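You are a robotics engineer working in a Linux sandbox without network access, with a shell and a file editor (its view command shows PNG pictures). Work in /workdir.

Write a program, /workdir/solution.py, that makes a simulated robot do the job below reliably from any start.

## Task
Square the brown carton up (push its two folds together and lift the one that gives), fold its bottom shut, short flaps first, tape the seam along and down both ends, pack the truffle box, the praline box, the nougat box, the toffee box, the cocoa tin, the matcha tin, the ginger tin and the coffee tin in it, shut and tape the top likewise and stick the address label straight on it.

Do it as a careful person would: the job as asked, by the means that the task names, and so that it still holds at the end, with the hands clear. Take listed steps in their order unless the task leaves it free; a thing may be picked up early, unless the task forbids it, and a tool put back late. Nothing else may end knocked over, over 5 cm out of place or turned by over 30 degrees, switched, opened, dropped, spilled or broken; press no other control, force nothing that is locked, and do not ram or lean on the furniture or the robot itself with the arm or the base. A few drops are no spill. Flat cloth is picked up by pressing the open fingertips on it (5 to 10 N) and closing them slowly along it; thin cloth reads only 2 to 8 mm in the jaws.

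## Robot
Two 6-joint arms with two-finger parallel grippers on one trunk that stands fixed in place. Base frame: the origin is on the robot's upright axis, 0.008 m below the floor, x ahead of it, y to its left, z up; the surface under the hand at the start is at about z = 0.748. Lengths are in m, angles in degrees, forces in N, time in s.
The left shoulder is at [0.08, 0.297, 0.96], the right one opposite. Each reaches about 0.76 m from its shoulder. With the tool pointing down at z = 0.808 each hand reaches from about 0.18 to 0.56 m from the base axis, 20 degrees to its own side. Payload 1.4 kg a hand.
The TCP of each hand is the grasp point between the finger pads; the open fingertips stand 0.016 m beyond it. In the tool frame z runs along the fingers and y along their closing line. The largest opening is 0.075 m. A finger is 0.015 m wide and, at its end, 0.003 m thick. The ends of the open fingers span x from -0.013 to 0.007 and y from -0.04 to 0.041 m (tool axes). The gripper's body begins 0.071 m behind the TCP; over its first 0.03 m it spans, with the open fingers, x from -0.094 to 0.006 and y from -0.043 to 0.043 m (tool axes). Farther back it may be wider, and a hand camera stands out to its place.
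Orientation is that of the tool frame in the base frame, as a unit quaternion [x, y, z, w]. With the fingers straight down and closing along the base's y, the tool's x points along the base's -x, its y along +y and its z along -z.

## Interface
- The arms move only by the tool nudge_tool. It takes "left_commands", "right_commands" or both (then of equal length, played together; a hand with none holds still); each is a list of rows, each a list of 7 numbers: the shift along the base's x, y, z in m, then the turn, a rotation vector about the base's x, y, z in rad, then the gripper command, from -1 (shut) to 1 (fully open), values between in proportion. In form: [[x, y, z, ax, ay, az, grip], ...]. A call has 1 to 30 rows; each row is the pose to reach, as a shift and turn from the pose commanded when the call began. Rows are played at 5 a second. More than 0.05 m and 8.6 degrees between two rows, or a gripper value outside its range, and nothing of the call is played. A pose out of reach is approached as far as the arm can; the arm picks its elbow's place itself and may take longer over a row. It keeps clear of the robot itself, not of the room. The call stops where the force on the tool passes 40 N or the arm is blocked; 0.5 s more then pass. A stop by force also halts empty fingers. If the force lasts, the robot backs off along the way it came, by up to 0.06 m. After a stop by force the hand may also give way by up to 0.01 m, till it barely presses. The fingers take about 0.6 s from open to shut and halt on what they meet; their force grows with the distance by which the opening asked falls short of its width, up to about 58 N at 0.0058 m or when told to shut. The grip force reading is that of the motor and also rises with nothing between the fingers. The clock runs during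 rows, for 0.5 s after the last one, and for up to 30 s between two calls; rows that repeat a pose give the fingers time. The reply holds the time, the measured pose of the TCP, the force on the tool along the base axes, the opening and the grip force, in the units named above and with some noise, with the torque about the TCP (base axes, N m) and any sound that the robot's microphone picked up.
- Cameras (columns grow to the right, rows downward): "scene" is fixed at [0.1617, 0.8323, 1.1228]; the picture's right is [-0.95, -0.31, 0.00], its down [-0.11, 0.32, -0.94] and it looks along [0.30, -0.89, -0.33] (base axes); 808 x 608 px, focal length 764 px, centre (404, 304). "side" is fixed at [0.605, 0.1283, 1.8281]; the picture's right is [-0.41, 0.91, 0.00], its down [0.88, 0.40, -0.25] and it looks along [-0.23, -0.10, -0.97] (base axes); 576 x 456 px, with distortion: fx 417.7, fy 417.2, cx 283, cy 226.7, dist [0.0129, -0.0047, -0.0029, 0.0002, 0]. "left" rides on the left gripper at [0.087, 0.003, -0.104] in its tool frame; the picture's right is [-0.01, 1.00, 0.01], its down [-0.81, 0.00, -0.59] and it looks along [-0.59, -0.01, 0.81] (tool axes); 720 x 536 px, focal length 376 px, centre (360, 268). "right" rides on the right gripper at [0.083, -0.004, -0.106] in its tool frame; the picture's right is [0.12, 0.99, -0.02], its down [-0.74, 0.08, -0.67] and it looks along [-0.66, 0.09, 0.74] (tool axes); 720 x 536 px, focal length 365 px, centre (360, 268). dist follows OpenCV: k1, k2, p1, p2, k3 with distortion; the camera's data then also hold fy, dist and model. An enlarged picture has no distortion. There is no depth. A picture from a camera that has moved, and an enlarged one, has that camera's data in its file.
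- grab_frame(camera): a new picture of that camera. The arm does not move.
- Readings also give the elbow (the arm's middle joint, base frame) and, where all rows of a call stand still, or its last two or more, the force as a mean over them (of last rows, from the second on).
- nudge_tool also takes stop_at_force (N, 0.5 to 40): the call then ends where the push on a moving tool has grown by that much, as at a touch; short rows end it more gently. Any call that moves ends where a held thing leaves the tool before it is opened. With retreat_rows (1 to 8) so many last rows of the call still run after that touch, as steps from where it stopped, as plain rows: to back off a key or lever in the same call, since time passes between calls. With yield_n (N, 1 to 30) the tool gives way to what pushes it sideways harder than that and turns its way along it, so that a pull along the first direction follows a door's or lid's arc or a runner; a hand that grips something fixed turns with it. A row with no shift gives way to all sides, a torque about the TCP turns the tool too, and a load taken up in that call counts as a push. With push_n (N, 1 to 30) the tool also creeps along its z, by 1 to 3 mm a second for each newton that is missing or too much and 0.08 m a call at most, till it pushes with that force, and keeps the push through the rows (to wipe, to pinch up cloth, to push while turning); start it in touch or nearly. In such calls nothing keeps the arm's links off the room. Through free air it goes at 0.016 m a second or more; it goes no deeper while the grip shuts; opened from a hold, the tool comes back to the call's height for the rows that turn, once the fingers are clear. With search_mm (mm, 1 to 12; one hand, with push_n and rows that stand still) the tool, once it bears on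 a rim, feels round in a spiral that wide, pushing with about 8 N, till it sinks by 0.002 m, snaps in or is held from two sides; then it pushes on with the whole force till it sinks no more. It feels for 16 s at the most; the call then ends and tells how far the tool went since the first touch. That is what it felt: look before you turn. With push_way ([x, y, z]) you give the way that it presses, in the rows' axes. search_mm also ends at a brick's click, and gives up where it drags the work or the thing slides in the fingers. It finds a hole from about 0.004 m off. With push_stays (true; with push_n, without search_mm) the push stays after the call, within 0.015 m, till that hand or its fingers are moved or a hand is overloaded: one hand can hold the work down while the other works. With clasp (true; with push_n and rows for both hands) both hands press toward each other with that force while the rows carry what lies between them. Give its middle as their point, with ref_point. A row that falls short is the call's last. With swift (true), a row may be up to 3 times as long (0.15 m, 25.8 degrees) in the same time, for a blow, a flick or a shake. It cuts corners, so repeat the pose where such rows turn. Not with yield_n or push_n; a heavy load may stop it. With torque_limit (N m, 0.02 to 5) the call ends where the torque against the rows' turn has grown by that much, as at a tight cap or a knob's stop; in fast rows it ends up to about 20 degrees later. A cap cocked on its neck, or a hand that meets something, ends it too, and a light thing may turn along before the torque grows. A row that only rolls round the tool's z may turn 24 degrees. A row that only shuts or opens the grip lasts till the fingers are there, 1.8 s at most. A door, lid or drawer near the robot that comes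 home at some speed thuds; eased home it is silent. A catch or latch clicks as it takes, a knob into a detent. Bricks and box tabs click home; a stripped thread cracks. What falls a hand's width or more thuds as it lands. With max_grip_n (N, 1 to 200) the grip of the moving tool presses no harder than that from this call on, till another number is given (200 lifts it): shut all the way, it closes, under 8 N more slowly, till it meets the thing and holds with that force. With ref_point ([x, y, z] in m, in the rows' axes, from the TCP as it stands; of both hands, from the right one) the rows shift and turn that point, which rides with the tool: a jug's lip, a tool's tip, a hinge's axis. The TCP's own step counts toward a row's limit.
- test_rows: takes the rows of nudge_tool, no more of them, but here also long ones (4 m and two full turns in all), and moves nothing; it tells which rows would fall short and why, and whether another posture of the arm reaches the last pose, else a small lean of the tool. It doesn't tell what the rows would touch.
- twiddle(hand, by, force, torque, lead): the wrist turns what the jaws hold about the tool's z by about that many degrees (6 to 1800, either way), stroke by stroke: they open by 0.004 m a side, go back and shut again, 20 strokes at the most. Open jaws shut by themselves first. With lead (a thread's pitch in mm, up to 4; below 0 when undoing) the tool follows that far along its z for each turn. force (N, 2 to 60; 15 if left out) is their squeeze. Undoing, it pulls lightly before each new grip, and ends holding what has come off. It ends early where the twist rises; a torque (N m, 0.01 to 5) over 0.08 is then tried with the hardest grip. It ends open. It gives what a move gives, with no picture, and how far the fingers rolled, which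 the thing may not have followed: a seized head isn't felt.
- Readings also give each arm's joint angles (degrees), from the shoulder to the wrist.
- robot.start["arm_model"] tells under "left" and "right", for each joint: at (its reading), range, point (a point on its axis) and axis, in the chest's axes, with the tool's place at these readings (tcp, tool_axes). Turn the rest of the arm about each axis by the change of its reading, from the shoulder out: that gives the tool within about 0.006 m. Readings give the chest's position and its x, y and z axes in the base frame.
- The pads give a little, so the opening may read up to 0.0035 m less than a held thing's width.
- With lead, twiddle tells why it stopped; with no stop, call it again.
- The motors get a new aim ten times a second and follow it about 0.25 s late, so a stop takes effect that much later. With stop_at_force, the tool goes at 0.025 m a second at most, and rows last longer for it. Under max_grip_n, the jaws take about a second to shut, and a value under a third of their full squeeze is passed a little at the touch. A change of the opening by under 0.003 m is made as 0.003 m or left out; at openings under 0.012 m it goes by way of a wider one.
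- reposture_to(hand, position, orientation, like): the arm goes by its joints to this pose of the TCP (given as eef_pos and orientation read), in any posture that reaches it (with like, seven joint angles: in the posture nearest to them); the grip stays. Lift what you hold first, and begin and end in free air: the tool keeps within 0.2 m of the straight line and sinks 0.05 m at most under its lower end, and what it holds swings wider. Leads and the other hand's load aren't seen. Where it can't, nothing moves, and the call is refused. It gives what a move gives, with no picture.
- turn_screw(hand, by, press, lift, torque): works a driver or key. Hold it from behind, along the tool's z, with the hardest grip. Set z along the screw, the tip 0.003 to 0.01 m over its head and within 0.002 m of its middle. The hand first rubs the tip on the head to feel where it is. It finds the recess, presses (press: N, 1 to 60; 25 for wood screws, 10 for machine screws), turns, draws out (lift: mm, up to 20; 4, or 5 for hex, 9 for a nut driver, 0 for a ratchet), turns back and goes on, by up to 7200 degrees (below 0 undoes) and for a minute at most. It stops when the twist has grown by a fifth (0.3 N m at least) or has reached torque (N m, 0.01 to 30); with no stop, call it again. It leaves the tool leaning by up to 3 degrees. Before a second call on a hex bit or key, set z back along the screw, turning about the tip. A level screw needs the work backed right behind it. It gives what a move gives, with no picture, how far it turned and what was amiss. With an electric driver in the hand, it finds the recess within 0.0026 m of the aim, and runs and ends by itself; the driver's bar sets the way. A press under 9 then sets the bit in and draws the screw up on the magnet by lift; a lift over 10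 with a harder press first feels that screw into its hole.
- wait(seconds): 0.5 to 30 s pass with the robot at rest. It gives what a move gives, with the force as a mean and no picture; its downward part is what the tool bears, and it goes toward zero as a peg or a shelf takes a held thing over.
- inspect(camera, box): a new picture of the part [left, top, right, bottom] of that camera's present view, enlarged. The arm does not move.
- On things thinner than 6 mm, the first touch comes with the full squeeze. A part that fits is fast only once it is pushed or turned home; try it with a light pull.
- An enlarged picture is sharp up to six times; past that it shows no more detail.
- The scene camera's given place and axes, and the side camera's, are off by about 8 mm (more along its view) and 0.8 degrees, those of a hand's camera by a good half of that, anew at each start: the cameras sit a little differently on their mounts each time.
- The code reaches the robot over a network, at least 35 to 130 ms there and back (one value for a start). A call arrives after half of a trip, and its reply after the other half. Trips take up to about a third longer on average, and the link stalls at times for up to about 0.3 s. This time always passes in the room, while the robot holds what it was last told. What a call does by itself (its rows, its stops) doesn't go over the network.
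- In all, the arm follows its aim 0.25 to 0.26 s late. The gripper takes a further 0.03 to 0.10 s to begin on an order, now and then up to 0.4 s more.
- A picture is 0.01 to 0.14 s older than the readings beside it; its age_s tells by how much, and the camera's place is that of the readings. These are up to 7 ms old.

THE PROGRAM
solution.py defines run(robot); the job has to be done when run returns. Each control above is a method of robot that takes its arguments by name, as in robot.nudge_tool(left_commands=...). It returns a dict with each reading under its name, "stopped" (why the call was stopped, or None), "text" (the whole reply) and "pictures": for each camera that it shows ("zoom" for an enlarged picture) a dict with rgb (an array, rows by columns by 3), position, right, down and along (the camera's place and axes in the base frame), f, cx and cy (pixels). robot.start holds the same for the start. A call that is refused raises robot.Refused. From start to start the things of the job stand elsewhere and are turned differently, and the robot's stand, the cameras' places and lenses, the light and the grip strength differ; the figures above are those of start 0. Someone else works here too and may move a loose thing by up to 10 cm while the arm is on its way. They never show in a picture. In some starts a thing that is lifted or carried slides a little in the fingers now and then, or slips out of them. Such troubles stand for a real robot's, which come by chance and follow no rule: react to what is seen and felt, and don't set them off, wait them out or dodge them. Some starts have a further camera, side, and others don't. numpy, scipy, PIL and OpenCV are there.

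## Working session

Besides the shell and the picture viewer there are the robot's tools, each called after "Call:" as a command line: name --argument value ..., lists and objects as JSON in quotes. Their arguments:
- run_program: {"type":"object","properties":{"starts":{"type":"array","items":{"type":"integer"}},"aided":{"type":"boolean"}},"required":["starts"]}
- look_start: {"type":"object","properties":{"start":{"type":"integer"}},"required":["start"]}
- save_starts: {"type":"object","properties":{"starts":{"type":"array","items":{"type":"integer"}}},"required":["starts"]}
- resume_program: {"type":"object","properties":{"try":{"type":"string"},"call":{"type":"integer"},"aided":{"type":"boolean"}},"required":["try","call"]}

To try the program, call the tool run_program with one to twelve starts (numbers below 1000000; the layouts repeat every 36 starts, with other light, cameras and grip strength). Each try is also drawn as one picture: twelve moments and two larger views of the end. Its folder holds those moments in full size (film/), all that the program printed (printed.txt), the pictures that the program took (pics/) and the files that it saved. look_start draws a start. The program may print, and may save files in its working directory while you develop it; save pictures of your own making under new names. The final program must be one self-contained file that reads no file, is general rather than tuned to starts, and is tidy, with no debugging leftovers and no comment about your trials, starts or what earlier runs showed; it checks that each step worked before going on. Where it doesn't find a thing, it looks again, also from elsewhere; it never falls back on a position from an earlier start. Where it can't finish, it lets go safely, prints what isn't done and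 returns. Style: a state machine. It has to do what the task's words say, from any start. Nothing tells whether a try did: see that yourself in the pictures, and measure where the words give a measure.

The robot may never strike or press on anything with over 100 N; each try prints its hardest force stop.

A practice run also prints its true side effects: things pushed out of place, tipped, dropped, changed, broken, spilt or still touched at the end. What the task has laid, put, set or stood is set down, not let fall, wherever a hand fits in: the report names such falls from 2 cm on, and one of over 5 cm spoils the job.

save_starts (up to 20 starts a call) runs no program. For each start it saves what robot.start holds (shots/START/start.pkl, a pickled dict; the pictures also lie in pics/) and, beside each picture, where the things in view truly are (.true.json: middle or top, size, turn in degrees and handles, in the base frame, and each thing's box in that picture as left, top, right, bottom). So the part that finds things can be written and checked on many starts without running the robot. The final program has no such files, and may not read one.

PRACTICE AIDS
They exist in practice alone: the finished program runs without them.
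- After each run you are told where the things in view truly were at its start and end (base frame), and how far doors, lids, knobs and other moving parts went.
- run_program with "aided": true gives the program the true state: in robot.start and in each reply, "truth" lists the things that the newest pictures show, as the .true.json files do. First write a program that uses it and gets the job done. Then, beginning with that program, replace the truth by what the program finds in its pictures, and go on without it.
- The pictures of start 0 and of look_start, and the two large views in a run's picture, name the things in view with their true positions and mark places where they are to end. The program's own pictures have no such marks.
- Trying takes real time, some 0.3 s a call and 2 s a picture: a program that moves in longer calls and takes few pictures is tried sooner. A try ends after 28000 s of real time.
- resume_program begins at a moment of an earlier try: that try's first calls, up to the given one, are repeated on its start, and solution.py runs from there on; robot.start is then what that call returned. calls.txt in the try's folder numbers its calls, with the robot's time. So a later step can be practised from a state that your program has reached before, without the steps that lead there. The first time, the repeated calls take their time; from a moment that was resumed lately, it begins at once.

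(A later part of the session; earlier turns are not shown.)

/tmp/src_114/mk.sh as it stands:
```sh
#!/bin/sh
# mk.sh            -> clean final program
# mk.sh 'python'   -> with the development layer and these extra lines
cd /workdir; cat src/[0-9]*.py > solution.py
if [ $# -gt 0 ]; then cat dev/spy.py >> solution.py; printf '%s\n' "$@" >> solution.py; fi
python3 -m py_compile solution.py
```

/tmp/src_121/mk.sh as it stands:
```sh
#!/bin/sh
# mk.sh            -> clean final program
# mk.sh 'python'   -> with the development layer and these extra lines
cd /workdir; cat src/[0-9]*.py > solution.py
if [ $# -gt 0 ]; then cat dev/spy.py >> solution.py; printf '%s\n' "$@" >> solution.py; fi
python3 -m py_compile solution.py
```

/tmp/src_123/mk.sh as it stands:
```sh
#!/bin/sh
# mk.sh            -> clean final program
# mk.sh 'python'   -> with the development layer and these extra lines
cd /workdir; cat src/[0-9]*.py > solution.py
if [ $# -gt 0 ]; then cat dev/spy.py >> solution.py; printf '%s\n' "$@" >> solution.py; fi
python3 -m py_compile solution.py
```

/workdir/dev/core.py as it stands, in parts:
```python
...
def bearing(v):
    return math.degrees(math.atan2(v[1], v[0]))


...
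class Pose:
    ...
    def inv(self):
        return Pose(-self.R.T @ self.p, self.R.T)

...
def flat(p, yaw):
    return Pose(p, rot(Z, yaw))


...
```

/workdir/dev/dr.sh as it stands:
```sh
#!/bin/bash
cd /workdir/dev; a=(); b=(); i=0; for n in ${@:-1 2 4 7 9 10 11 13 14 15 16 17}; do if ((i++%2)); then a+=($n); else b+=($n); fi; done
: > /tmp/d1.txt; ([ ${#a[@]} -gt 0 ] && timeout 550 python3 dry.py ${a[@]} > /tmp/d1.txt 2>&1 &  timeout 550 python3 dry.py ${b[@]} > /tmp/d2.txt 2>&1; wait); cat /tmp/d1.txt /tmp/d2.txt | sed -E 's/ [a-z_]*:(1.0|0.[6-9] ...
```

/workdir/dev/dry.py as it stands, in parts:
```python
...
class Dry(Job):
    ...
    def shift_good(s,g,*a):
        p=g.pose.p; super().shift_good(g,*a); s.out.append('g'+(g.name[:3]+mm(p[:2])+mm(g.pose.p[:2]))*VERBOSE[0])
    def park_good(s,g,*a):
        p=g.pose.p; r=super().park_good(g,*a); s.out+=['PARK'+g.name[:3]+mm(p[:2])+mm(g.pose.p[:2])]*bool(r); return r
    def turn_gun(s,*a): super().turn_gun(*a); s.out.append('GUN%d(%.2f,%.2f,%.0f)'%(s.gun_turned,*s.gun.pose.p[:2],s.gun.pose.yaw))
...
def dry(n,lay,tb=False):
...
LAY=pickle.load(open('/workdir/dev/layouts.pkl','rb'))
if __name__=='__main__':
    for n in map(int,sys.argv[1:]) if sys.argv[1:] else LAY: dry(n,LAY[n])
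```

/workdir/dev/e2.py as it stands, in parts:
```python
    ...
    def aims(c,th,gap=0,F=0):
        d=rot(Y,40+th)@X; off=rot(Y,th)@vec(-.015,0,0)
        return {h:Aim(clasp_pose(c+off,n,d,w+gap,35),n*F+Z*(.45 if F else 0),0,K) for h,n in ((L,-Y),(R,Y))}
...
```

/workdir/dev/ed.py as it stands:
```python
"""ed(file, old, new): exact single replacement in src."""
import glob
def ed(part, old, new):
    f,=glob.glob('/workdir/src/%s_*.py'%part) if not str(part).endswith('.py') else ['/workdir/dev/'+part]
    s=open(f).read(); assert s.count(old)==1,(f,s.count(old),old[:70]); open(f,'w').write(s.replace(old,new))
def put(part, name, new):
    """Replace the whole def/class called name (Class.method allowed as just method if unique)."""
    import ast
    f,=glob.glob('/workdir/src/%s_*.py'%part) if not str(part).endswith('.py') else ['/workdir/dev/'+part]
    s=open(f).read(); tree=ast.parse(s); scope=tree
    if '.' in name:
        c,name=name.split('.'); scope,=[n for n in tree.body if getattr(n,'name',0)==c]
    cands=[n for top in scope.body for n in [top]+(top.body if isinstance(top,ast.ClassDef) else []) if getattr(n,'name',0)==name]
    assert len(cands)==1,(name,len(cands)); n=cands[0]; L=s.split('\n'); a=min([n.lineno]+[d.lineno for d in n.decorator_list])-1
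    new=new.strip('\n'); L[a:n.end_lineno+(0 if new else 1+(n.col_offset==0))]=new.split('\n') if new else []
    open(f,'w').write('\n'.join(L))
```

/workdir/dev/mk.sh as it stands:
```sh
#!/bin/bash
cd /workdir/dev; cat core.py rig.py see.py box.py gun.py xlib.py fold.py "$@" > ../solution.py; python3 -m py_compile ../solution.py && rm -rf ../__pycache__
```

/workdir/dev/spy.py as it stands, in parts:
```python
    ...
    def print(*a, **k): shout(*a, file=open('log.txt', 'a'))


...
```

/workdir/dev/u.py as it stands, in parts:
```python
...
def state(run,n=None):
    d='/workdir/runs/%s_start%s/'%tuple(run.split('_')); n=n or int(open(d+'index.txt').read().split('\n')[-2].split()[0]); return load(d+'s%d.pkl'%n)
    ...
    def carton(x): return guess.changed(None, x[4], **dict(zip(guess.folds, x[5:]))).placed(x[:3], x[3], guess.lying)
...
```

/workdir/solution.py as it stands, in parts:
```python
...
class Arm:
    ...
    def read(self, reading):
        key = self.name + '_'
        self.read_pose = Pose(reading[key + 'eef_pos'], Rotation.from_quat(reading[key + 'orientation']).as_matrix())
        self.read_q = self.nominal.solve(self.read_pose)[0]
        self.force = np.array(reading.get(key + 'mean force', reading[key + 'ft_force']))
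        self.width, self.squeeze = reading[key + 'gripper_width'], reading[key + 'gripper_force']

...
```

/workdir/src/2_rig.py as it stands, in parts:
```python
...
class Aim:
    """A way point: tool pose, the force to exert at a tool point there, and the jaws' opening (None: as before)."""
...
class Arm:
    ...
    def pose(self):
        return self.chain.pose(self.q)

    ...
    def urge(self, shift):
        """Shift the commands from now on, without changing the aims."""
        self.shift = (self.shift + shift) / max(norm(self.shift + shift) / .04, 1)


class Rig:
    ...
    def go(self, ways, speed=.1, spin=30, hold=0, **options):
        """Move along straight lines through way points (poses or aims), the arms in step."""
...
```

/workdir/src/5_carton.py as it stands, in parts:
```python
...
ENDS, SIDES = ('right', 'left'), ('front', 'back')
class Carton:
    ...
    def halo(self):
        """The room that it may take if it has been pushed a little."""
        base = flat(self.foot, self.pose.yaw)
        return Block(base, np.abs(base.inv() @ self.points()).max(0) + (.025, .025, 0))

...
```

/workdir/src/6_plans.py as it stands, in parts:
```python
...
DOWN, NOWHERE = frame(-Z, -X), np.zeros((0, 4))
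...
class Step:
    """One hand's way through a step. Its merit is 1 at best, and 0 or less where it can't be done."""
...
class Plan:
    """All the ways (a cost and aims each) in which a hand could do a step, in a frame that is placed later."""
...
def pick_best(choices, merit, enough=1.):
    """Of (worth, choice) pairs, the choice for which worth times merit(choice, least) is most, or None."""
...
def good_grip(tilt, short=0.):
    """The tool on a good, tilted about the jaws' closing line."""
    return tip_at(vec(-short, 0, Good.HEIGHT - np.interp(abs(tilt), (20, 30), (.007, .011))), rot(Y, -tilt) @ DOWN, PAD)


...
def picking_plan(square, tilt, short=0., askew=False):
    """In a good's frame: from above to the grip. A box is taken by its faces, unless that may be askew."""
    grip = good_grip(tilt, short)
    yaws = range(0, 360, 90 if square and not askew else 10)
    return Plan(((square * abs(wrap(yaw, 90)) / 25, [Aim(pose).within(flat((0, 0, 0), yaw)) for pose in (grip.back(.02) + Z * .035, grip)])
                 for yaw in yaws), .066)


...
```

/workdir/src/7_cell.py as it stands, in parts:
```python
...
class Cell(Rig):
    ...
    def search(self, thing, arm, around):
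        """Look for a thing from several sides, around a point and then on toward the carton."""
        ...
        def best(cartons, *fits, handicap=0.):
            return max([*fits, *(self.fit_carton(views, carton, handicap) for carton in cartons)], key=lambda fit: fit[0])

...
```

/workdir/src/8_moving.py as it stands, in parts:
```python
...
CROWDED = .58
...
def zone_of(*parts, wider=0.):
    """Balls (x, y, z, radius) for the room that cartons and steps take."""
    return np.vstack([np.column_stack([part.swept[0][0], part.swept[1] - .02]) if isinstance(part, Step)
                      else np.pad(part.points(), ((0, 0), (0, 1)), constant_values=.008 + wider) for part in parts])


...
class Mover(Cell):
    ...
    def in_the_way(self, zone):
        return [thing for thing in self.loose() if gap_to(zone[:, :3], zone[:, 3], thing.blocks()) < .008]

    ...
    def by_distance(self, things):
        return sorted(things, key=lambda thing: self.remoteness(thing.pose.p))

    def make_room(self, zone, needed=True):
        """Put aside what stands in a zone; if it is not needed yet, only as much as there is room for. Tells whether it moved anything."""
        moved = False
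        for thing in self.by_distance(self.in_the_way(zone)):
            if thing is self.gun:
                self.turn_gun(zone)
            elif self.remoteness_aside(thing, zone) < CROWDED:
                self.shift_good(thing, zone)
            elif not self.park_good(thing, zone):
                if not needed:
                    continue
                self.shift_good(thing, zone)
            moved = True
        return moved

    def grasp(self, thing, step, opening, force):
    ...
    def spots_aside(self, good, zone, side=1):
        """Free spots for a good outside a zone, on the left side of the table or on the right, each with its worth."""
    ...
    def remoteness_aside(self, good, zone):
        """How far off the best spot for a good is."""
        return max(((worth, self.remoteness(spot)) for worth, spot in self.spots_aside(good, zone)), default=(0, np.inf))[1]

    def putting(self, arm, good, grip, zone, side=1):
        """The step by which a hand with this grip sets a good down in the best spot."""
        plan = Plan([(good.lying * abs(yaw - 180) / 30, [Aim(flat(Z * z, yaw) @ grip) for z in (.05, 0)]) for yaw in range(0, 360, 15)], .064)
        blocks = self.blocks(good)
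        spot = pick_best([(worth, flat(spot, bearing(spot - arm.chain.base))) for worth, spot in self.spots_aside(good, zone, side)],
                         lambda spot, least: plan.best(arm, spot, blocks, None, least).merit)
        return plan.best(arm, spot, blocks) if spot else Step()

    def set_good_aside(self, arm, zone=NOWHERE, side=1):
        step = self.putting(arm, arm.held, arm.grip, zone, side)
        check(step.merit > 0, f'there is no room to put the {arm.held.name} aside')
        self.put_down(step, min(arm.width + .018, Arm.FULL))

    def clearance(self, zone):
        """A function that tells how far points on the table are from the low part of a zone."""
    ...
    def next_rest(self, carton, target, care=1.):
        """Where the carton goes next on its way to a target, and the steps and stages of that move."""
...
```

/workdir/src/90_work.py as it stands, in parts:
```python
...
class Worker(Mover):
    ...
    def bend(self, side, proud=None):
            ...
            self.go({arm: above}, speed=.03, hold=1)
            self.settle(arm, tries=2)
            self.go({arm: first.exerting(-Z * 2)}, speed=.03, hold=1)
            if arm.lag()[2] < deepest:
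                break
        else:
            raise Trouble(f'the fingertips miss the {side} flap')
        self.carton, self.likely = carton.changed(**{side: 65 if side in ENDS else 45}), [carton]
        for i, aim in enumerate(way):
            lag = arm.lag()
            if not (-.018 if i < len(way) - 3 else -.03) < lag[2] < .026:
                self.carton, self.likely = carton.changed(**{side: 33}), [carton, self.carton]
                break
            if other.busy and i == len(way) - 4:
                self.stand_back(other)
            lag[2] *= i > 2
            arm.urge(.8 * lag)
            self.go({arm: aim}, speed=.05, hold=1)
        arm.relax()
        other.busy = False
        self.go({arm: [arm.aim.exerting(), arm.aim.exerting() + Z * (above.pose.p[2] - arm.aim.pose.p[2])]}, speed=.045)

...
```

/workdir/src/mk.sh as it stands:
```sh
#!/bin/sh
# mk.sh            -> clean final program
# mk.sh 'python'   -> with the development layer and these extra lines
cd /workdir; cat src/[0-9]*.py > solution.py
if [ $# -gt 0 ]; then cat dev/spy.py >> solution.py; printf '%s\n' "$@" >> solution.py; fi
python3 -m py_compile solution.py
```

```bash
cd /workdir; python3 - <<'E'
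import re,glob
for f in sorted(glob.glob('runs/138_start*/trace.txt')):
    seq=[]
    def flush():
        if len(seq)>4: print(f.split('/')[1][9:],seq[0][0],seq[0][1],' '.join('%d/%s'%(k[2],k[3]) for k in seq[1:]))
        seq.clear()
    for l in open(f):
        p=l.split()
        if len(p)>3 and p[2]=='fold_long.bend':
            m=re.search(r' ([lr])\((.*?)\) ?e\((.*?)\)',l); t=re.search(r' f(-?\d+)/(-?\d+)/(-?\d+)/(-?\d+)',l)
            if m and t: seq.append((p[0],m.group(1)+t.group(0),int(m.group(3).split(',')[2]),t.group(4) if int(seq[0][1].split('/')[2] if seq else 0)>30 else t.group(3)))
        elif len(p)>3 and 'travel' in p[2] and 'see' in p[2]: flush()
    flush()
E
```

```text
23 #543 r f93/92/-0/-6 -2/-0 -5/2 -5/9 -3/16 -3/28 1/36 9/37 5/62 -2/78 -1/87 1/44
23 #565 l f93/88/44/-6 2/-6 -3/-5 -2/2 -1/19 -7/39 -1/43 9/43 16/56 -5/83 -2/90 0/46
23 #1218 l f100/92/-1/0 2/-1 -1/4 -1/7 0/16 -2/31 -6/47 3/48 7/63 2/77 7/84 0/42
23 #1259 l f100/92/42/1 -1/1 -4/2 -4/8 -3/19 -14/45 -5/44 11/38 21/50 16/66 -3/89 -8/45
59 #347 r f91/92/-0/-0 1/0 -1/5 0/15 0/27 0/40 7/43 2/67 -6/83 -1/89 0/46
59 #367 l f90/89/46/-2 -4/-2 -9/1 -8/6 -6/15 -1/19 4/29 11/34 18/50 0/75 -8/90 -1/46
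59 #1390 r f100/81/-0/0 -2/0 -3/4 -2/12 -1/25 4/32 8/39 2/66 -3/79 -2/88 1/45
59 #1413 l f100/90/45/0 -7/0 -12/1 -11/5 -10/14 -3/15 -31/2 -5/2
59 #1434 l f100/87/45/2 -8/2 -12/3 -12/8 -11/18 -5/21 5/20 -13/5 7/3 22/1 36/1 -6/2
59 #1456 l f100/84/44/2 -5/2 -11/3 -8/10 -6/22 3/24 -12/7 10/6 25/6 41/5 -6/7
59 #1478 l f100/85/43/7 -7/7 -12/12 -10/17 -6/22 3/22 -14/8 9/7 6/6 20/6 -6/8
59 #1499 l f100/85/42/8 -11/8 -1/8 -10/8 8/8 -8/8 -11/14 -5/17 1/21 -30/7 -7/7
59 #1524 l f100/85/42/7 -7/7 -12/18 -5/19 -38/8 -6/7
59 #1540 l f100/85/42/7 -7/8 -12/20 -6/20 -34/6 -3/6
59 #1557 l f100/85/42/6 -4/6 -17/11 -14/11 -20/10 -27/7 -5/7
59 #1575 l f100/85/42/7 -7/7 -12/18 -5/18 -36/7 -5/7
59 #1592 l f100/85/42/7 -7/8 -12/18 -6/20 -38/8 -5/8
635 #597 r f94/94/-5/0 -3/-5 -6/-3 -5/8 -5/17 -3/26 2/32 10/35 8/58 -5/79 -4/89 1/45
635 #619 l f94/89/45/0 -4/0 -9/2 -8/6 -6/14 1/15 10/16 21/15 38/21 -1/7
635 #640 l f94/89/44/5 -4/6 -9/12 -8/20 -9/34 0/35 12/32 18/50 1/74 -7/90 0/46
708 #232 r f91/92/0/1 -1/0 -4/3 -4/11 -4/21 -2/29 1/37 7/42 6/62 -2/79 -3/90 -2/45
708 #253 l f91/88/45/0 3/0 0/5 1/15 1/28 4/37 11/41 7/64 -10/87 -1/90 -9/47
708 #783 r f93/92/-0/-1 -1/-0 -5/3 -4/6 -2/15 -1/26 0/37 6/41 4/63 -4/80 -2/87 0/44
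708 #805 l f93/92/44/-1 5/0 1/1 1/9 -2/26 -3/37 1/43 11/43 11/63 5/77 0/90 -8/46
743 #427 r f96/96/-5/1 2/-5 -1/-3 0/7 0/16 1/27 1/39 8/43 0/70 -5/84 0/89 0/46
743 #448 l f96/90/46/-2 3/-0 -2/3 -1/8 0/16 -10/43 -1/44 10/44 10/63 0/81 0/90 -9/47
743 #1098 l f101/96/-0/0 3/-0 -2/3 -2/12 -5/27 -7/39 0/41 9/43 5/66 1/78 3/86 -14/44
743 #1119 l f101/96/44/0 0/0 -5/1 -3/6 -2/16 -15/46 -6/46 12/38 24/48 16/65 -3/90 -14/46
779 #334 r f92/86/-0/-1 -2/-0 -5/1 -5/9 -3/14 0/22 2/33 7/40 4/63 -7/81 1/85 3/44
779 #355 l f92/86/44/-1 0/-1 -6/-2 -4/3 -2/13 2/20 6/30 10/39 8/61 -8/84 -4/90 -1/46
779 #1016 r f99/88/-0/0 -3/-0 -7/2 -4/7 0/15 2/29 6/38 4/60 -5/76 2/79 0/40
779 #1040 l f99/87/40/0 -4/0 -7/1 -7/6 -6/19 -12/39 -1/36 11/34 22/45 14/64 -4/88 -10/44
851 #348 r f93/94/-0/-3 1/0 -2/2 -2/8 0/14 -4/34 3/36 7/43 0/69 -3/81 -1/90 2/46
851 #369 l f93/90/46/-5 -3/-5 -8/-3 -7/3 -6/15 0/19 9/22 16/27 23/44 -18/88 -5/89 1/47
851 #1023 r f99/83/0/0 -2/0 -4/3 -4/9 -4/19 -6/34 2/35 9/39 7/62 -2/79 -2/89 2/44
851 #1047 l f99/87/44/0 -6/0 -10/0 -9/3 -8/13 -42/-1 -7/-1
851 #1079 l f99/84/44/-0 -6/-0 -10/1 -9/2 -6/7 0/12 -35/-1 -4/-2
851 #1114 l f99/85/42/-1 -6/-1 -10/0 -9/6 -7/12 0/12 -29/-1 -5/-1
851 #1150 l f99/85/42/-1 -6/-1 -10/0 -9/6 -7/12 0/13 -30/-1 -7/-1
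851 #1169 l f99/85/42/-1 -5/-1 -11/1 -10/7 -8/12 -32/-0 -6/-1
851 #1187 l f99/85/42/-1 -6/-1 -11/1 -10/7 -8/13 -1/13 0/0 -11/-1 10/-2 24/-3 39/-7 -7/-2
851 #1211 l f99/85/42/-2 -6/-1 -11/-0 -9/6 -7/13 0/12 -26/1 -7/-1
851 #1230 l f99/85/42/-1 -6/-1 -11/1 -9/6 -7/12 -32/0 -7/-2
851 #1248 l f98/85/42/-2 -6/-1 -11/-0 -10/5 -8/13 -1/13 -27/0 -5/-1
851 #1267 l f98/85/42/-1 -6/-1 -11/-0 -10/5 -8/13 -1/14 8/14 -13/-1 8/-5 22/-7 33/-8 -4/-2
851 #1291 l f98/85/42/-2 -5/-1 -11/0 -8/4 -6/12 0/14 9/14 -13/1 9/-4 23/-7 36/-9 -6/-2
851 #1330 l f98/85/41/-1 -6/-1 -10/1 -9/6 -7/14 -1/14 -35/-1 -6/-2
851 #1349 l f98/85/41/-2 -6/-2 -10/0 -9/7 -7/14 -1/15 -28/-0 -5/-0
851 #1368 l f98/85/41/-0 -6/0 -10/2 -9/8 -7/15 -1/17 8/16 18/17 29/33 5/69 -10/90 -6/45
887 #338 l f93/94/-0/-1 1/-0 -2/3 -2/8 -1/15 5/16 5/32 7/42 6/63 1/77 -3/90 0/46
887 #361 l f93/90/46/-4 -1/-4 -6/-4 -5/3 -3/14 3/17 6/28 11/37 13/56 -9/84 -5/90 1/46
887 #953 r f99/87/-0/-5 -2/-0 -5/2 -4/5 -2/15 -2/27 -1/38 7/41 3/65 -1/78 0/86 1/44
887 #977 l f99/84/43/-5 -4/-5 -8/-5 -6/2 -3/5 2/16 9/18 10/34 1/65 -3/74 3/79 -9/40
```

```bash
cd /workdir; cat > /tmp/a.py <<'E'
from ed import *
put(8,'Mover.putting','''    def putting(self, arm, good, grip, zone, side=1):
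        """The step by which a hand with this grip sets a good down in the best spot. One that is passed on has to suit the left hand, too."""
        plan = Plan([(good.lying * abs(yaw - 180) / 30, [Aim(flat(Z * z, yaw) @ grip) for z in (.05, 0)]) for yaw in range(0, 360, 15)], .064)
        blocks = self.blocks(good) + [self.carton.halo()] * self.carton.lying

        def merit(spot, least):
            value = plan.best(arm, spot, blocks, None, least).merit
            if value > least and side != arm.side:
                value *= max(.1, *(picking_plan(False, tilt).best(self.left, spot, blocks).merit for tilt in (0, 15, 30, 40)))
            return value

        spot = pick_best([(worth, flat(spot, bearing(spot - arm.chain.base))) for worth, spot in self.spots_aside(good, zone, side)], merit)
        return plan.best(arm, spot, blocks) if spot else Step()
''')
ed(90,'''        for i, aim in enumerate(way):
            lag = arm.lag()
            if not (-.018 if i < len(way) - 3 else -.03) < lag[2] < .026:''','''        lower, stopped = -Z * max(arm.lag()[2], 0) * (side in SIDES), None
        for i, aim in enumerate(way):
            lag = arm.lag() + lower * (i == 0)
            if stopped or not (-.018 if i < len(way) - 3 else -.03) < lag[2] < .026:''')
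ed(90,'''            arm.urge(.8 * lag)
            self.go({arm: aim}, speed=.05, hold=1)''','''            arm.urge(.8 * lag)
            stopped = self.go({arm: aim + lower}, speed=.05, hold=1)''')
ed(90,'lag = arm.lag() + lower * (i == 0)','lag = arm.lag()')
E
dev/q < /tmp/a.py; sed -n '/    def bend/,/def stand_back/p' src/90_work.py; grep -n "def lying" -A3 src/5_carton.py; sed -n '/    def go/,/def settle/p' src/2_rig.py; cat > /tmp/a.py <<'E'
from u import *
job=state('138_635',1069)
g=[g for g in job.goods if not g.packed and isinstance(g,Box)][0]
t=time.time(); st=job.putting(job.right,g,good_grip(0),NOWHERE); print(st.merit,(st.aims[1].pose@good_grip(0).inv()).p,time.time()-t)
job=state('138_815',224)
c=job.carton
goal,steps,stages=job.next_rest(c,job.beyond,1)
print(goal.foot,goal.pose.yaw,goal.lying,[s.merit for s in steps])
zone=zone_of(*steps,*stages)
print([t.name for t in job.in_the_way(zone)])
for g in job.in_the_way(zone):
  for tilt in (0,40):
    st=job.putting(job.left,g,good_grip(tilt),zone); print(g.name,job.remoteness_aside(g,zone),tilt,st.merit,st.aims and (st.aims[1].pose@good_grip(tilt).inv()).p)
E
dev/q < /tmp/a.py
```

```text
    def bend(self, side, proud=None):
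        """Press a flap down by its free edge, over a short one that may stand proud."""
        carton = self.carton
        step = self.keep_down(proud, side) if proud else self.either(edge_plan(side, round(carton.folds[side])), carton)
        check(step.merit > 0, f'the hands cannot get at the {side} flap')
        arm, other, outward = step.arm, self.other(step.arm), carton.hinge(side)[0].R[:, 0]
        self.approach(step, opening=0)
        thought, seen = (state.flap(side, state.folds[side]) @ (Z * FLAP) for state in (carton, self.confirm_carton(arm)))
        for beside, deepest in ((0, .0085), (-.004, .01), (.004, .012)):
            above, first, *way = (aim + outward * (np.clip((seen - thought) @ outward, -.008, .008) + beside) for aim in step.aims)
            self.go({arm: above}, speed=.03, hold=1)
            self.settle(arm, tries=2)
            self.go({arm: first.exerting(-Z * 2)}, speed=.03, hold=1)
            if arm.lag()[2] < deepest:
                break
        else:
            raise Trouble(f'the fingertips miss the {side} flap')
        self.carton, self.likely = carton.changed(**{side: 65 if side in ENDS else 45}), [carton]
        lower, stopped = -Z * max(arm.lag()[2], 0) * (side in SIDES), None
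        for i, aim in enumerate(way):
            lag = arm.lag()
            if stopped or not (-.018 if i < len(way) - 3 else -.03) < lag[2] < .026:
                self.carton, self.likely = carton.changed(**{side: 33}), [carton, self.carton]
                break
            if other.busy and i == len(way) - 4:
                self.stand_back(other)
            lag[2] *= i > 2
            arm.urge(.8 * lag)
            stopped = self.go({arm: aim + lower}, speed=.05, hold=1)
        arm.relax()
        other.busy = False
        self.go({arm: [arm.aim.exerting(), arm.aim.exerting() + Z * (above.pose.p[2] - arm.aim.pose.p[2])]}, speed=.045)

    def stand_back(self, arm):
34:    def lying(self):
35-        return self.pose.R[2, 2] < .7
36-
37-    @property
    def go(self, ways, speed=.1, spin=30, hold=0, **options):
        """Move along straight lines through way points (poses or aims), the arms in step."""
        ways = {arm: [w if isinstance(w, Aim) else Aim(w) for w in (way if isinstance(way, list) else [way])]
                for arm, way in ways.items()}
        rows, last = {arm: [] for arm in ways}, {arm: arm.aim for arm in ways}
        for i in range(max(map(len, ways.values()))):
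            aims = {arm: way[min(i, len(way) - 1)] for arm, way in ways.items()}
            seconds = max(max(norm(a.pose @ a.at - last[arm].pose @ a.at) / speed, angle(a.pose.R, last[arm].pose.R) / spin,
                              norm(a.force - last[arm].force) / 15) for arm, a in aims.items())
            n = max(1, math.ceil(seconds * 5 - .2))
            for arm, aim in aims.items():
                rows[arm] += [last[arm].toward(aim, (j + 1) / n) for j in range(n)]
            last = aims
        return self.play({arm: row + row[-1:] * hold for arm, row in rows.items()}, **options)

    def jaws(self, arm, opening, hold=2, **options):
        aim = arm.aim
        return self.play({arm: [Aim(aim.pose, aim.force, opening, aim.at)] * (1 + hold)}, **options)

    def nip(self, arm, bent):
        """Close the jaws by degrees on a sheet that lies aslant between them, and go along as they bend it."""
        closing = ((0, .028), (0, .02), (0, .016), (.2, .016), (.4, .012), (.6, .012), (.75, .008), (.9, .004), *[(1, 0)] * 4)
        self.play({arm: [arm.aim.toward(bent, share).exerting(opening=opening) for share, opening in closing]}, max_grip_n=200)

    def settle(self, *arms, tolerance=.0015, tries=4):Traceback (most recent call last):
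  File "/tmp/last_q.py", line 4, in <module>
    t=time.time(); st=job.putting(job.right,g,good_grip(0),NOWHERE); print(st.merit,(st.aims[1].pose@good_grip(0).inv()).p,time.time()-t)
                      ~~~~~~~~~~~^^^^^^^^^^^^^^^^^^^^^^^^^^^^^^^^^^
  File "/workdir/src/8_moving.py", line 191, in putting
    blocks = self.blocks(good) + [self.carton.halo()] * self.carton.lying
                                 ~~~~~~~~~~~~~~~~~~~~~^~~~~~~~~~~~~~~~~~~
TypeError: can't multiply sequence by non-int of type 'numpy.bool'
```

```bash
cd /workdir; sed -i 's/return self.pose.R\[2, 2\] < .7$/return bool(self.pose.R[2, 2] < .7)/' src/5_carton.py; grep -n "\.lying" src/*.py | grep -v "good\.\|not \|if " | cut -c1-170; sed -n '/    def play/,/    def go/p' src/2_rig.py; dev/q < /tmp/a.py
```

```text
src/4_things.py:62:        self.colour, self.packed, self.lying = colour, False, lying
src/4_things.py:66:        return self.lying or isinstance(self, Box)
src/4_things.py:78:        self.lying = False
src/4_things.py:86:                    best, self.pose, self.lying = merit, trial.pose, lying
src/7_cell.py:200:            return guess.changed(None, x[4], **dict(zip(guess.folds, x[5:]))).placed(x[:3], x[3], guess.lying)
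src/7_cell.py:225:            return [carton.placed(carton.foot, carton.pose.yaw + turn, carton.lying) for turn in (0, -25, 25, -50, 50)]
src/7_cell.py:273:        return carton.placed(vec(*carton.foot[:2], self.table.z), carton.pose.yaw, carton.lying)
src/8_moving.py:20:    yaw, roll = a.pose.yaw + wrap(b.pose.yaw - a.pose.yaw) * share, 90 * (a.lying + (int(b.lying) - a.lying) * share)
src/8_moving.py:191:        blocks = self.blocks(good) + [self.carton.halo()] * self.carton.lying
src/8_moving.py:322:        stages = [between(carton, goal, share, .008 * carton.lying * (0 < share < 1)) for share in shares]
src/8_moving.py:355:        shape = round(start.corner), start.lying, start.closed, *(round(fold / 45) * 45 for fold in start.folds.values())
src/8_moving.py:368:            goal = start.placed(*choice, start.lying)
src/8_moving.py:377:        return start.placed(*choice, start.lying)
src/90_work.py:116:        while carton.lying:
    def play(self, rows, **options):
        """Play rows of aims, equally many for each arm. Returns why it stopped early, or None."""
        lists = {}
        for arm, aims in rows.items():
            lists[arm], opening, least = [], arm.opening, min(arm.reach(arm.pose), 0) - 1
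            for aim in aims:
                if arm.reach(aim.pose) < least:
                    raise Trouble(f'the {arm.name} hand does not reach {np.round(aim.pose.p, 3)}')
                opening = opening if aim.opening is None else aim.opening
                lists[arm].append((arm.row(aim), opening, aim))
        steps = [{arm: (arm.command, arm.opening, arm.aim) for arm in lists}]
        for row in zip(*lists.values()):
            last, row = steps[-1], dict(zip(lists, row))
            n = max(int(max(norm(row[a][0].p - last[a][0].p) / .048, angle(row[a][0].R, last[a][0].R) / 8.3)) for a in row)
            steps += [{a: (last[a][0].toward(row[a][0], (i + 1) / (n + 1)), *row[a][1:]) for a in row} for i in range(n + 1)]
        return self.send(steps[1:], options)

    def send(self, steps, options):
        """Send rows of (command, opening, aim). Card that springs away from open jaws stops a call, but is no reason to end."""
        while steps:
            part, arms = steps[:30], list(steps[0])
            for arm in arms:
                self.anchor(arm)
            commands = {arm.name + '_commands': [
                [*map(float, step[arm][0].p - arm.command.p), *map(float, rotvec(step[arm][0].R @ arm.command.R.T)),
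                 float(np.clip(2 * step[arm][1] / Arm.FULL - 1, -1, 1))] for step in part] for arm in arms}
            reply = self.call('nudge_tool', **commands, **options)
            stopped = reply['stopped'] or ('out of reach' if 'out of reach' in reply['text'] else None)
            loss = re.search(r'row (\d+) \((left|right) hand\): the held thing left', stopped or '')
            part = part[:max(int(loss[1]), 1)] if loss else part
            for arm in arms:
                (arm.command, arm.opening, arm.aim), arm.adrift = part[-1][arm], arm.adrift or bool(stopped)
            if stopped and not (loss and getattr(self, loss[2]).opening > .005):
                for arm in arms:
                    arm.restart()
                if loss and getattr(self, loss[2]).held:
                    raise Trouble(f'the {getattr(self, loss[2]).held.name} slipped from the jaws')
                return stopped
            steps = steps[len(part):]
        return None

    def anchor(self, arm):
        """After a stop, tell the arm its pose outright, so that the next rows start from a known one."""
        if arm.adrift:
            pose = arm.row(arm.aim)
            with suppress(Trouble):
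                reply = self.call('reposture_to', hand=arm.name, position=pose.p.tolist(),
                                  orientation=Rotation.from_matrix(pose.R).as_quat().tolist())
                arm.command, arm.adrift = (arm.read_pose, True) if reply['stopped'] else (pose, False)

    def go(self, ways, speed=.1, spin=30, hold=0, **options):
1.0 [ 0.47  -0.1    0.744] 0.12684130668640137
[ 0.46  -0.04   0.743] -100.73645408404727 True [0.7912624469254966, 0.44902602909035255]
['cocoa tin', 'ginger tin']
cocoa tin 0.3975404018950748 0 -1.0 ()
cocoa tin 0.3975404018950748 40 0.49025158178395445 [0.65  0.185 0.743]
ginger tin 0.3975404018950748 0 -1.0 ()
ginger tin 0.3975404018950748 40 0.49025158178395445 [0.65  0.185 0.743]
```

```bash
cd /workdir; grep -h "held thing left" runs/138_start*/log.txt | awk '{print $3}' | sort | uniq -c; cat > /tmp/a.py <<'E'
from ed import *
put(8,'Mover.make_room','''    def make_room(self, zone, needed=True):
        """Put aside what stands in a zone; if it is not needed yet, only as much as there is room for. Tells whether it moved anything.

        A good that has defied three tries in a row stays for this once.
        """
        things = {thing: thing.pose for thing in self.by_distance(self.in_the_way(zone))}
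        for thing in things:
            self.blocked[thing] += 1
            if thing is self.gun:
                self.turn_gun(zone)
            elif self.blocked[thing] < 4 and (self.remoteness_aside(thing, zone) < CROWDED or not self.park_good(thing, zone) and needed):
                self.shift_good(thing, zone)
            self.blocked[thing] = 0
        return any(thing.pose is not pose for thing, pose in things.items())
''')
ed(8,'(int(b.lying) - a.lying)','(b.lying - a.lying)')
ed('dry.py','''if __name__=='__main__':
    for n in map(int,sys.argv[1:]) if sys.argv[1:] else LAY: dry(n,LAY[n])''','''def mixed(n):
    """n = 100*k + layout: that layout's things seen from a random stand"""
    if n<100: return LAY[n]
    r=np.random.default_rng(n); L=LAY[n%100]; T=flat(*L['table']); z=L['table'][0][2]
    yaw=r.uniform(-7,7) if n<5000 else r.uniform(-35,25)
    stand=flat((r.uniform(-.33,-.17),r.uniform(-.69,-.5),-z),-yaw); M=stand.inv()@T.inv()
    out={k:((M@flat(*v)).p,(M@flat(*v)).yaw) for k,v in L.items() if k!='carton'}
    c=M@flat(L['carton'][:3],L['carton'][3]); out['carton']=np.r_[c.p,c.yaw]
    return out
if __name__=='__main__':
    for n in map(int,sys.argv[1:]) if sys.argv[1:] else LAY: dry(n,mixed(n))''')
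E
dev/q < /tmp/a.py; ls shots | tr '\n' ' '; time dev/dr.sh 23 0 1 2 3 4
```

```text
     26 fold.crease
      4 pinch.nip
      4 slide.back_off
0 1 10 11 116 12 13 14 15 152 16 17 18 188 19 2 20 21 22 224 23 24 25 26 260 27 28 29 296 3 30 31 32 33 34 35 36 37 38 39 4 40 404 41 42 43 44 45 46 47 48 49 5 50 500 501 502 503 504 505 506 507 508 509 51 510 511 512 513 514 515 516 517 518 519 52 520 521 522 523 524 525 526 527 528 529 53 530 531 532 533 534 535 536 537 538 539 540 541 542 543 544 545 546 547 548 549 550 551 552 553 554 555 556 557 558 559 560 561 562 563 564 565 566 567 568 569 570 571 572 573 574 575 576 577 578 579 6 7 8 80 9 0 ok cpu 59 sim 1617 g g TOW(20,0) D GUN1(.29,-.45,36)/34s S(.43,-.04,-89) C(.38,-.04,-89) C(.42,-.13,-46) stand:.5 g S(.43,-.13,-76) turn_over:.4/7s C(.42,.05,-120) set_up:.3 pack:.3 C(.44,-.14,-50)
2 ok cpu 34 sim 1792 g g GUN1(.29,-.58,20) square:.3 g g S(.52,.05,-83) C(.47,.04,-83) C(.44,-.13,-46) stand:.4 g g g D g D g g gather:.0/3s S(.43,-.13,-76) turn_over:.4/4s C(.44,.04,-96) pack:.2 C(.48,-.13,-44) S(.46,-.10,-59) S(.46,-.07,-59)
4 ok cpu 33 sim 1705 g g g g g GUN1(.25,-.60,4)/10s S(.43,.11,-69) C(.38,.09,-69) C(.42,-.13,-46) stand:.4 g S(.43,-.13,-76) turn_over:.4/7s C(.42,.05,-120) set_up:.3 pack:.3 C(.48,-.13,-44) S(.43,-.10,-44)
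23 ok cpu 73 sim 2018 g g g g TOW(103,-75) D GUN1(.13,-.74,-148) PARKpra(499,-205)(320,-705) PARKmat(577,-181)(245,-765) prepare:.4/37s S(.37,-.16,-85) S(.43,-.10,-85) C(.38,-.10,-85) C(.42,-.13,-46) stand:.2/4s g D g g gather:.1 S(.43,-.13,-76) turn_over:.4/7s C(.33,-.03,-120) g g g g g g pack:.2/5s C(.51,-.08,-41) S(.34,-.10,-71) label:.5/5s TOW(-95,69) D
1 ok cpu 31 sim 1664 g g g D g GUN1(.37,-.67,28) g prepare:.1/12s C(.44,-.14,-46) g S(.43,-.16,-76) turn_over:.4/5s C(.43,.05,-120) set_up:.3 pack:.3 C(.48,-.13,-44)
3 ok cpu 43 sim 1600 g g GUN1(.53,-.54,36) C(.43,-.13,-46) g S(.43,-.13,-76) turn_over:.4/5s C(.36,.04,-116) pack:.3 C(.48,-.13,-44) S(.40,-.04,-29)/19s
real	2m28.819s
user	4m32.199s
sys	0m0.323s
```

```bash
cd /workdir; src/mk.sh "def UNTIL(job): return sum(job.failures.values())>20 or max(job.failures.values(),default=0)>6 or job.n>1520"; python3 -c "import ast;ast.parse(open('solution.py').read())"; rm -rf /tmp/srcA; mkdir -p /tmp/bg; cd dev; (setsid nohup nice -n 19 python3 dry.py $(seq 5 22) $(seq 24 35) $(seq 100 135) > /tmp/bg/a.txt 2>&1 &) ; (setsid nohup nice -n 19 python3 dry.py $(seq 200 235) $(seq 5000 5035) > /tmp/bg/b.txt 2>&1 &); sleep 3; ps aux | grep dry.py | head -3 | cut -c1-100
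```

```text
agent    12664  0.0  0.0   4320  2620 ?        S    20:38   0:00 grep dry.py
```

Call:
run_program --starts '[59,635,815,851,923,900,901,902,904,913,929,933]' --aided true

```text
start 59: the program ran to its end; ended at 2032 s after 1220 calls; force stops 0; side effects: none; picture: runs/139_start59/film.png
truly, at the start (base frame, m): brown carton middle [0.325, -0.17, 0.741], turned -127.0 degrees; truffle box middle [0.712, 0.026, 0.757], turned 81.0 degrees; brown carton inside top [0.289, -0.143, 0.823], turned -127.0 degrees; praline box middle [0.51, -0.202, 0.757], turned 93.0 degrees; nougat box middle [0.625, 0.035, 0.757], turned 25.0 degrees; toffee box middle [0.46, 0.103, 0.757], turned -140.0 degrees; cocoa tin middle [0.524, 0.174, 0.758], turned -158.0 degrees; matcha tin middle [0.589, -0.178, 0.758], turned -147.0 degrees; ginger tin middle [0.507, -0.068, 0.758], turned 133.0 degrees; coffee tin middle [0.421, 0.164, 0.758], turned -91.0 degrees; address label middle [0.033, -0.586, 0.814], turned -128.0 degrees; brown carton front top flap middle [0.399, -0.224, 0.741], turned to 0.0 degrees (shut 90.0, open 0.0); brown carton back top flap middle [0.303, -0.352, 0.75], turned to 0.0 degrees (shut 90.0, open 0.0); brown carton left top flap middle [0.416, -0.193, 0.748], turned to 0.0 degrees (shut 90.0, open 0.0); brown carton back wall middle [0.23, -0.298, 0.75], turned to 178.0 degrees (shut 90.0, open 0.0); brown carton left wall middle [0.346, -0.141, 0.748], turned to 2.0 degrees (shut 90.0, open 0.0)
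truly, at the end (base frame, m): brown carton middle [0.426, -0.069, 0.792], turned -72.0 degrees; truffle box middle [0.409, -0.101, 0.763], turned 18.0 degrees; brown carton inside top [0.348, -0.094, 0.747], turned -72.0 degrees; praline box middle [0.301, -0.127, 0.762], turned 17.0 degrees; nougat box middle [0.393, -0.053, 0.763], turned 110.0 degrees; toffee box middle [0.283, -0.071, 0.764], turned 16.0 degrees; cocoa tin middle [0.355, -0.114, 0.763], turned 129.0 degrees; matcha tin middle [0.307, -0.102, 0.8], turned -94.0 degrees; ginger tin middle [0.388, -0.082, 0.799], turned 138.0 degrees; coffee tin middle [0.338, -0.057, 0.765], turned 24.0 degrees; address label middle [0.033, -0.586, 0.814], turned -128.0 degrees; label feeder middle [0.058, -0.606, 0.777], turned -128.0 degrees; red tape gun middle [0.153, -0.736, 0.768], turned -163.0 degrees; brown carton left top flap middle [0.327, -0.024, 0.838], turned to 90.0 degrees (shut 90.0, open 0.0); brown carton left wall middle [0.313, 0.014, 0.792], turned to 87.7 degrees (shut 90.0, open 0.0); brown carton front top flap middle [0.387, -0.081, 0.842], turned to 90.3 degrees (shut 90.0, open 0.0)
truly, parts that move: brown carton front top flap turns from 90 (shut) to 0 (open) degrees: 0 at the start, -13.2 to 90.3 on the way, 90.3 at the end; brown carton back top flap turns from 90 (shut) to 0 (open) degrees: 0 at the start, -1.6 to 90.3 on the way, 90.2 at the end; brown carton left top flap turns from 90 (shut) to 0 (open) degrees: 0 at the start, -0.8 to 132 on the way, 90 at the end; brown carton back wall turns from 90 (shut) to 0 (open) degrees: 178 at the start, 85.6 to 178 on the way, 92.3 at the end; brown carton left wall turns from 90 (shut) to 0 (open) degrees: 2 at the start, 2 to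 126 on the way, 87.7 at the end; brown carton left bottom flap turns from 90 (shut) to 0 (open) degrees: 0 at the start, 0 to 157.3 on the way, 89.7 at the end; brown carton front bottom flap turns from 90 (shut) to 0 (open) degrees: 0 at the start, -0.4 to 90.3 on the way, 90 at the end; brown carton back bottom flap turns from 90 (shut) to 0 (open) degrees: 0 at the start, -13.3 to 90.4 on the way, 90.1 at the end
done 6 {('prepare', 0, 0): 1, ('label', 6, 8): 7} 1220

start 635: the program ran to its end; ended at 908 s after 456 calls; force stops 0; side effects: none; picture: runs/139_start635/film.png
truly, at the start (base frame, m): brown carton middle [0.325, -0.17, 0.741], turned -127.0 degrees; truffle box middle [0.712, 0.026, 0.757], turned 81.0 degrees; brown carton inside top [0.289, -0.143, 0.823], turned -127.0 degrees; praline box middle [0.51, -0.202, 0.757], turned 93.0 degrees; nougat box middle [0.625, 0.035, 0.757], turned 25.0 degrees; toffee box middle [0.46, 0.103, 0.757], turned -140.0 degrees; cocoa tin middle [0.524, 0.174, 0.758], turned -158.0 degrees; matcha tin middle [0.589, -0.178, 0.758], turned -147.0 degrees; ginger tin middle [0.507, -0.068, 0.758], turned 133.0 degrees; coffee tin middle [0.421, 0.164, 0.758], turned -91.0 degrees; address label middle [0.033, -0.586, 0.814], turned -128.0 degrees; brown carton back top flap middle [0.303, -0.352, 0.75], turned to 0.0 degrees (shut 90.0, open 0.0); brown carton back wall middle [0.23, -0.298, 0.75], turned to 178.0 degrees (shut 90.0, open 0.0); brown carton front top flap middle [0.399, -0.224, 0.741], turned to 0.0 degrees (shut 90.0, open 0.0); brown carton left top flap middle [0.416, -0.193, 0.748], turned to 0.0 degrees (shut 90.0, open 0.0); brown carton back bottom flap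 middle [0.157, -0.244, 0.75], turned to 0.0 degrees (shut 90.0, open 0.0)
truly, at the end (base frame, m): brown carton middle [0.352, -0.007, 0.741], turned -89.0 degrees; truffle box middle [0.712, 0.026, 0.757], turned 81.0 degrees; brown carton inside top [0.307, -0.008, 0.823], turned -89.0 degrees; praline box middle [0.35, -0.684, 0.757], turned 35.0 degrees; nougat box middle [0.617, 0.143, 0.757], turned -9.0 degrees; toffee box middle [0.517, 0.31, 0.757], turned -164.0 degrees; cocoa tin middle [0.524, 0.174, 0.758], turned -158.0 degrees; matcha tin middle [0.279, -0.762, 0.758], turned 143.0 degrees; ginger tin middle [0.588, 0.234, 0.758], turned 119.0 degrees; coffee tin middle [0.484, 0.249, 0.758], turned -98.0 degrees; address label middle [0.033, -0.586, 0.814], turned -128.0 degrees; brown carton left top flap middle [0.438, 0.061, 0.806], turned to 0.0 degrees (shut 90.0, open 0.0); brown carton left wall middle [0.35, 0.059, 0.806], turned to 50.7 degrees (shut 90.0, open 0.0); brown carton left bottom flap middle [0.263, 0.057, 0.806], turned to 0.0 degrees (shut 90.0, open 0.0); brown carton front top flap middle [0.443, -0.005, 0.741], turned to 0.0 degrees (shut 90.0, open 0.0); brown carton front bottom flap middle [0.26, -0.009, 0.741], turned to 0.0 degrees (shut 90.0, open 0.0)
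truly, parts that move: brown carton back top flap turns from 90 (shut) to 0 (open) degrees: 0 at the start, 0 to 0.5 on the way, 0.5 at the end; brown carton back wall turns from 90 (shut) to 0 (open) degrees: 178 at the start, 117.2 to 178 on the way, 129.3 at the end; brown carton front top flap turns from 90 (shut) to 0 (open) degrees: 0 at the start, 0 to 0 on the way, 0 at the end; brown carton left top flap turns from 90 (shut) to 0 (open) degrees: 0 at the start, 0 to 0 on the way, 0 at the end; brown carton back bottom flap turns from 90 (shut) to 0 (open) degrees: 0 at the start, 0 to 0 on the way, 0 at the end; brown carton left wall turns from 90 (shut) to 0 (open) degrees: 2 at the start, 2 to 127.2 on the way, 50.7 at the end; brown carton left bottom flap turns from 90 (shut) to 0 (open) degrees: 0 at the start, 0 to 0 on the way, 0 at the end; brown carton front bottom flap turns from 90 (shut) to 0 (open) degrees: 0 at the start, 0 to 0 on the way, 0 at the end
done 0 {('square', 0, 0): 5, ('stand', 0, 0): 7} 456

start 815: the program ran to its end; ended at 2468 s after 1453 calls; force stops 1, the hardest at 45 N; side effects: none; picture: runs/139_start815/film.png
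truly, at the start (base frame, m): brown carton middle [0.325, -0.17, 0.741], turned -127.0 degrees; truffle box middle [0.712, 0.026, 0.757], turned 81.0 degrees; brown carton inside top [0.289, -0.143, 0.823], turned -127.0 degrees; praline box middle [0.51, -0.202, 0.757], turned 93.0 degrees; nougat box middle [0.625, 0.035, 0.757], turned 25.0 degrees; toffee box middle [0.46, 0.103, 0.757], turned -140.0 degrees; cocoa tin middle [0.524, 0.174, 0.758], turned -158.0 degrees; matcha tin middle [0.589, -0.178, 0.758], turned -147.0 degrees; ginger tin middle [0.507, -0.068, 0.758], turned 133.0 degrees; coffee tin middle [0.421, 0.164, 0.758], turned -91.0 degrees; address label middle [0.033, -0.586, 0.814], turned -128.0 degrees; brown carton front top flap middle [0.399, -0.224, 0.741], turned to 0.0 degrees (shut 90.0, open 0.0); brown carton back top flap middle [0.303, -0.352, 0.75], turned to 0.0 degrees (shut 90.0, open 0.0); brown carton left top flap middle [0.416, -0.193, 0.748], turned to 0.0 degrees (shut 90.0, open 0.0); brown carton back wall middle [0.23, -0.298, 0.75], turned to 178.0 degrees (shut 90.0, open 0.0); brown carton left wall middle [0.346, -0.141, 0.748], turned to 2.0 degrees (shut 90.0, open 0.0)
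truly, at the end (base frame, m): brown carton middle [0.273, -0.126, 0.792], turned 109.0 degrees; truffle box middle [0.287, -0.088, 0.764], turned -160.0 degrees; brown carton inside top [0.351, -0.099, 0.747], turned 109.0 degrees; praline box middle [0.41, -0.1, 0.763], turned 110.0 degrees; nougat box middle [0.304, -0.137, 0.763], turned 20.0 degrees; toffee box middle [0.394, -0.052, 0.763], turned 21.0 degrees; cocoa tin middle [0.388, -0.081, 0.799], turned 49.0 degrees; matcha tin middle [0.311, -0.112, 0.799], turned -58.0 degrees; ginger tin middle [0.342, -0.072, 0.764], turned -121.0 degrees; coffee tin middle [0.359, -0.119, 0.764], turned -160.0 degrees; address label middle [0.311, -0.105, 0.845], turned 19.0 degrees; red tape gun middle [0.117, -0.466, 0.768], turned -22.0 degrees; carton leaflet middle [0.572, -0.471, 0.872], turned -128.0 degrees; brown carton left wall middle [0.388, -0.207, 0.792], turned to 87.6 degrees (shut 90.0, open 0.0); brown carton left top flap middle [0.373, -0.169, 0.832], turned to 99.1 degrees (shut 90.0, open 0.0); brown carton front top flap middle [0.312, -0.113, 0.842], turned to 90.3 degrees (shut 90.0, open 0.0)
truly, parts that move: brown carton front top flap turns from 90 (shut) to 0 (open) degrees: 0 at the start, -1.2 to 90.5 on the way, 90.3 at the end; brown carton back top flap turns from 90 (shut) to 0 (open) degrees: 0 at the start, -13 to 90.3 on the way, 90.2 at the end; brown carton left top flap turns from 90 (shut) to 0 (open) degrees: 0 at the start, -2.7 to 169.4 on the way, 99.1 at the end; brown carton back wall turns from 90 (shut) to 0 (open) degrees: 178 at the start, 86.7 to 178 on the way, 92.4 at the end; brown carton left wall turns from 90 (shut) to 0 (open) degrees: 2 at the start,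 2 to 135 on the way, 87.6 at the end; brown carton left bottom flap turns from 90 (shut) to 0 (open) degrees: 0 at the start, -0.6 to 163.8 on the way, 89.7 at the end; brown carton front bottom flap turns from 90 (shut) to 0 (open) degrees: 0 at the start, -1.8 to 90.4 on the way, 90 at the end; brown carton back bottom flap turns from 90 (shut) to 0 (open) degrees: 0 at the start, -16 to 90.3 on the way, 90 at the end
done 7 {('square', 0, 0): 1, ('pack', 3, 2): 1, ('pack', 3, 3): 1, ('tape', 5, 8): 1} 1453

start 851: the program ran to its end; ended at 2282 s after 1298 calls; force stops 0; side effects: none; picture: runs/139_start851/film.png
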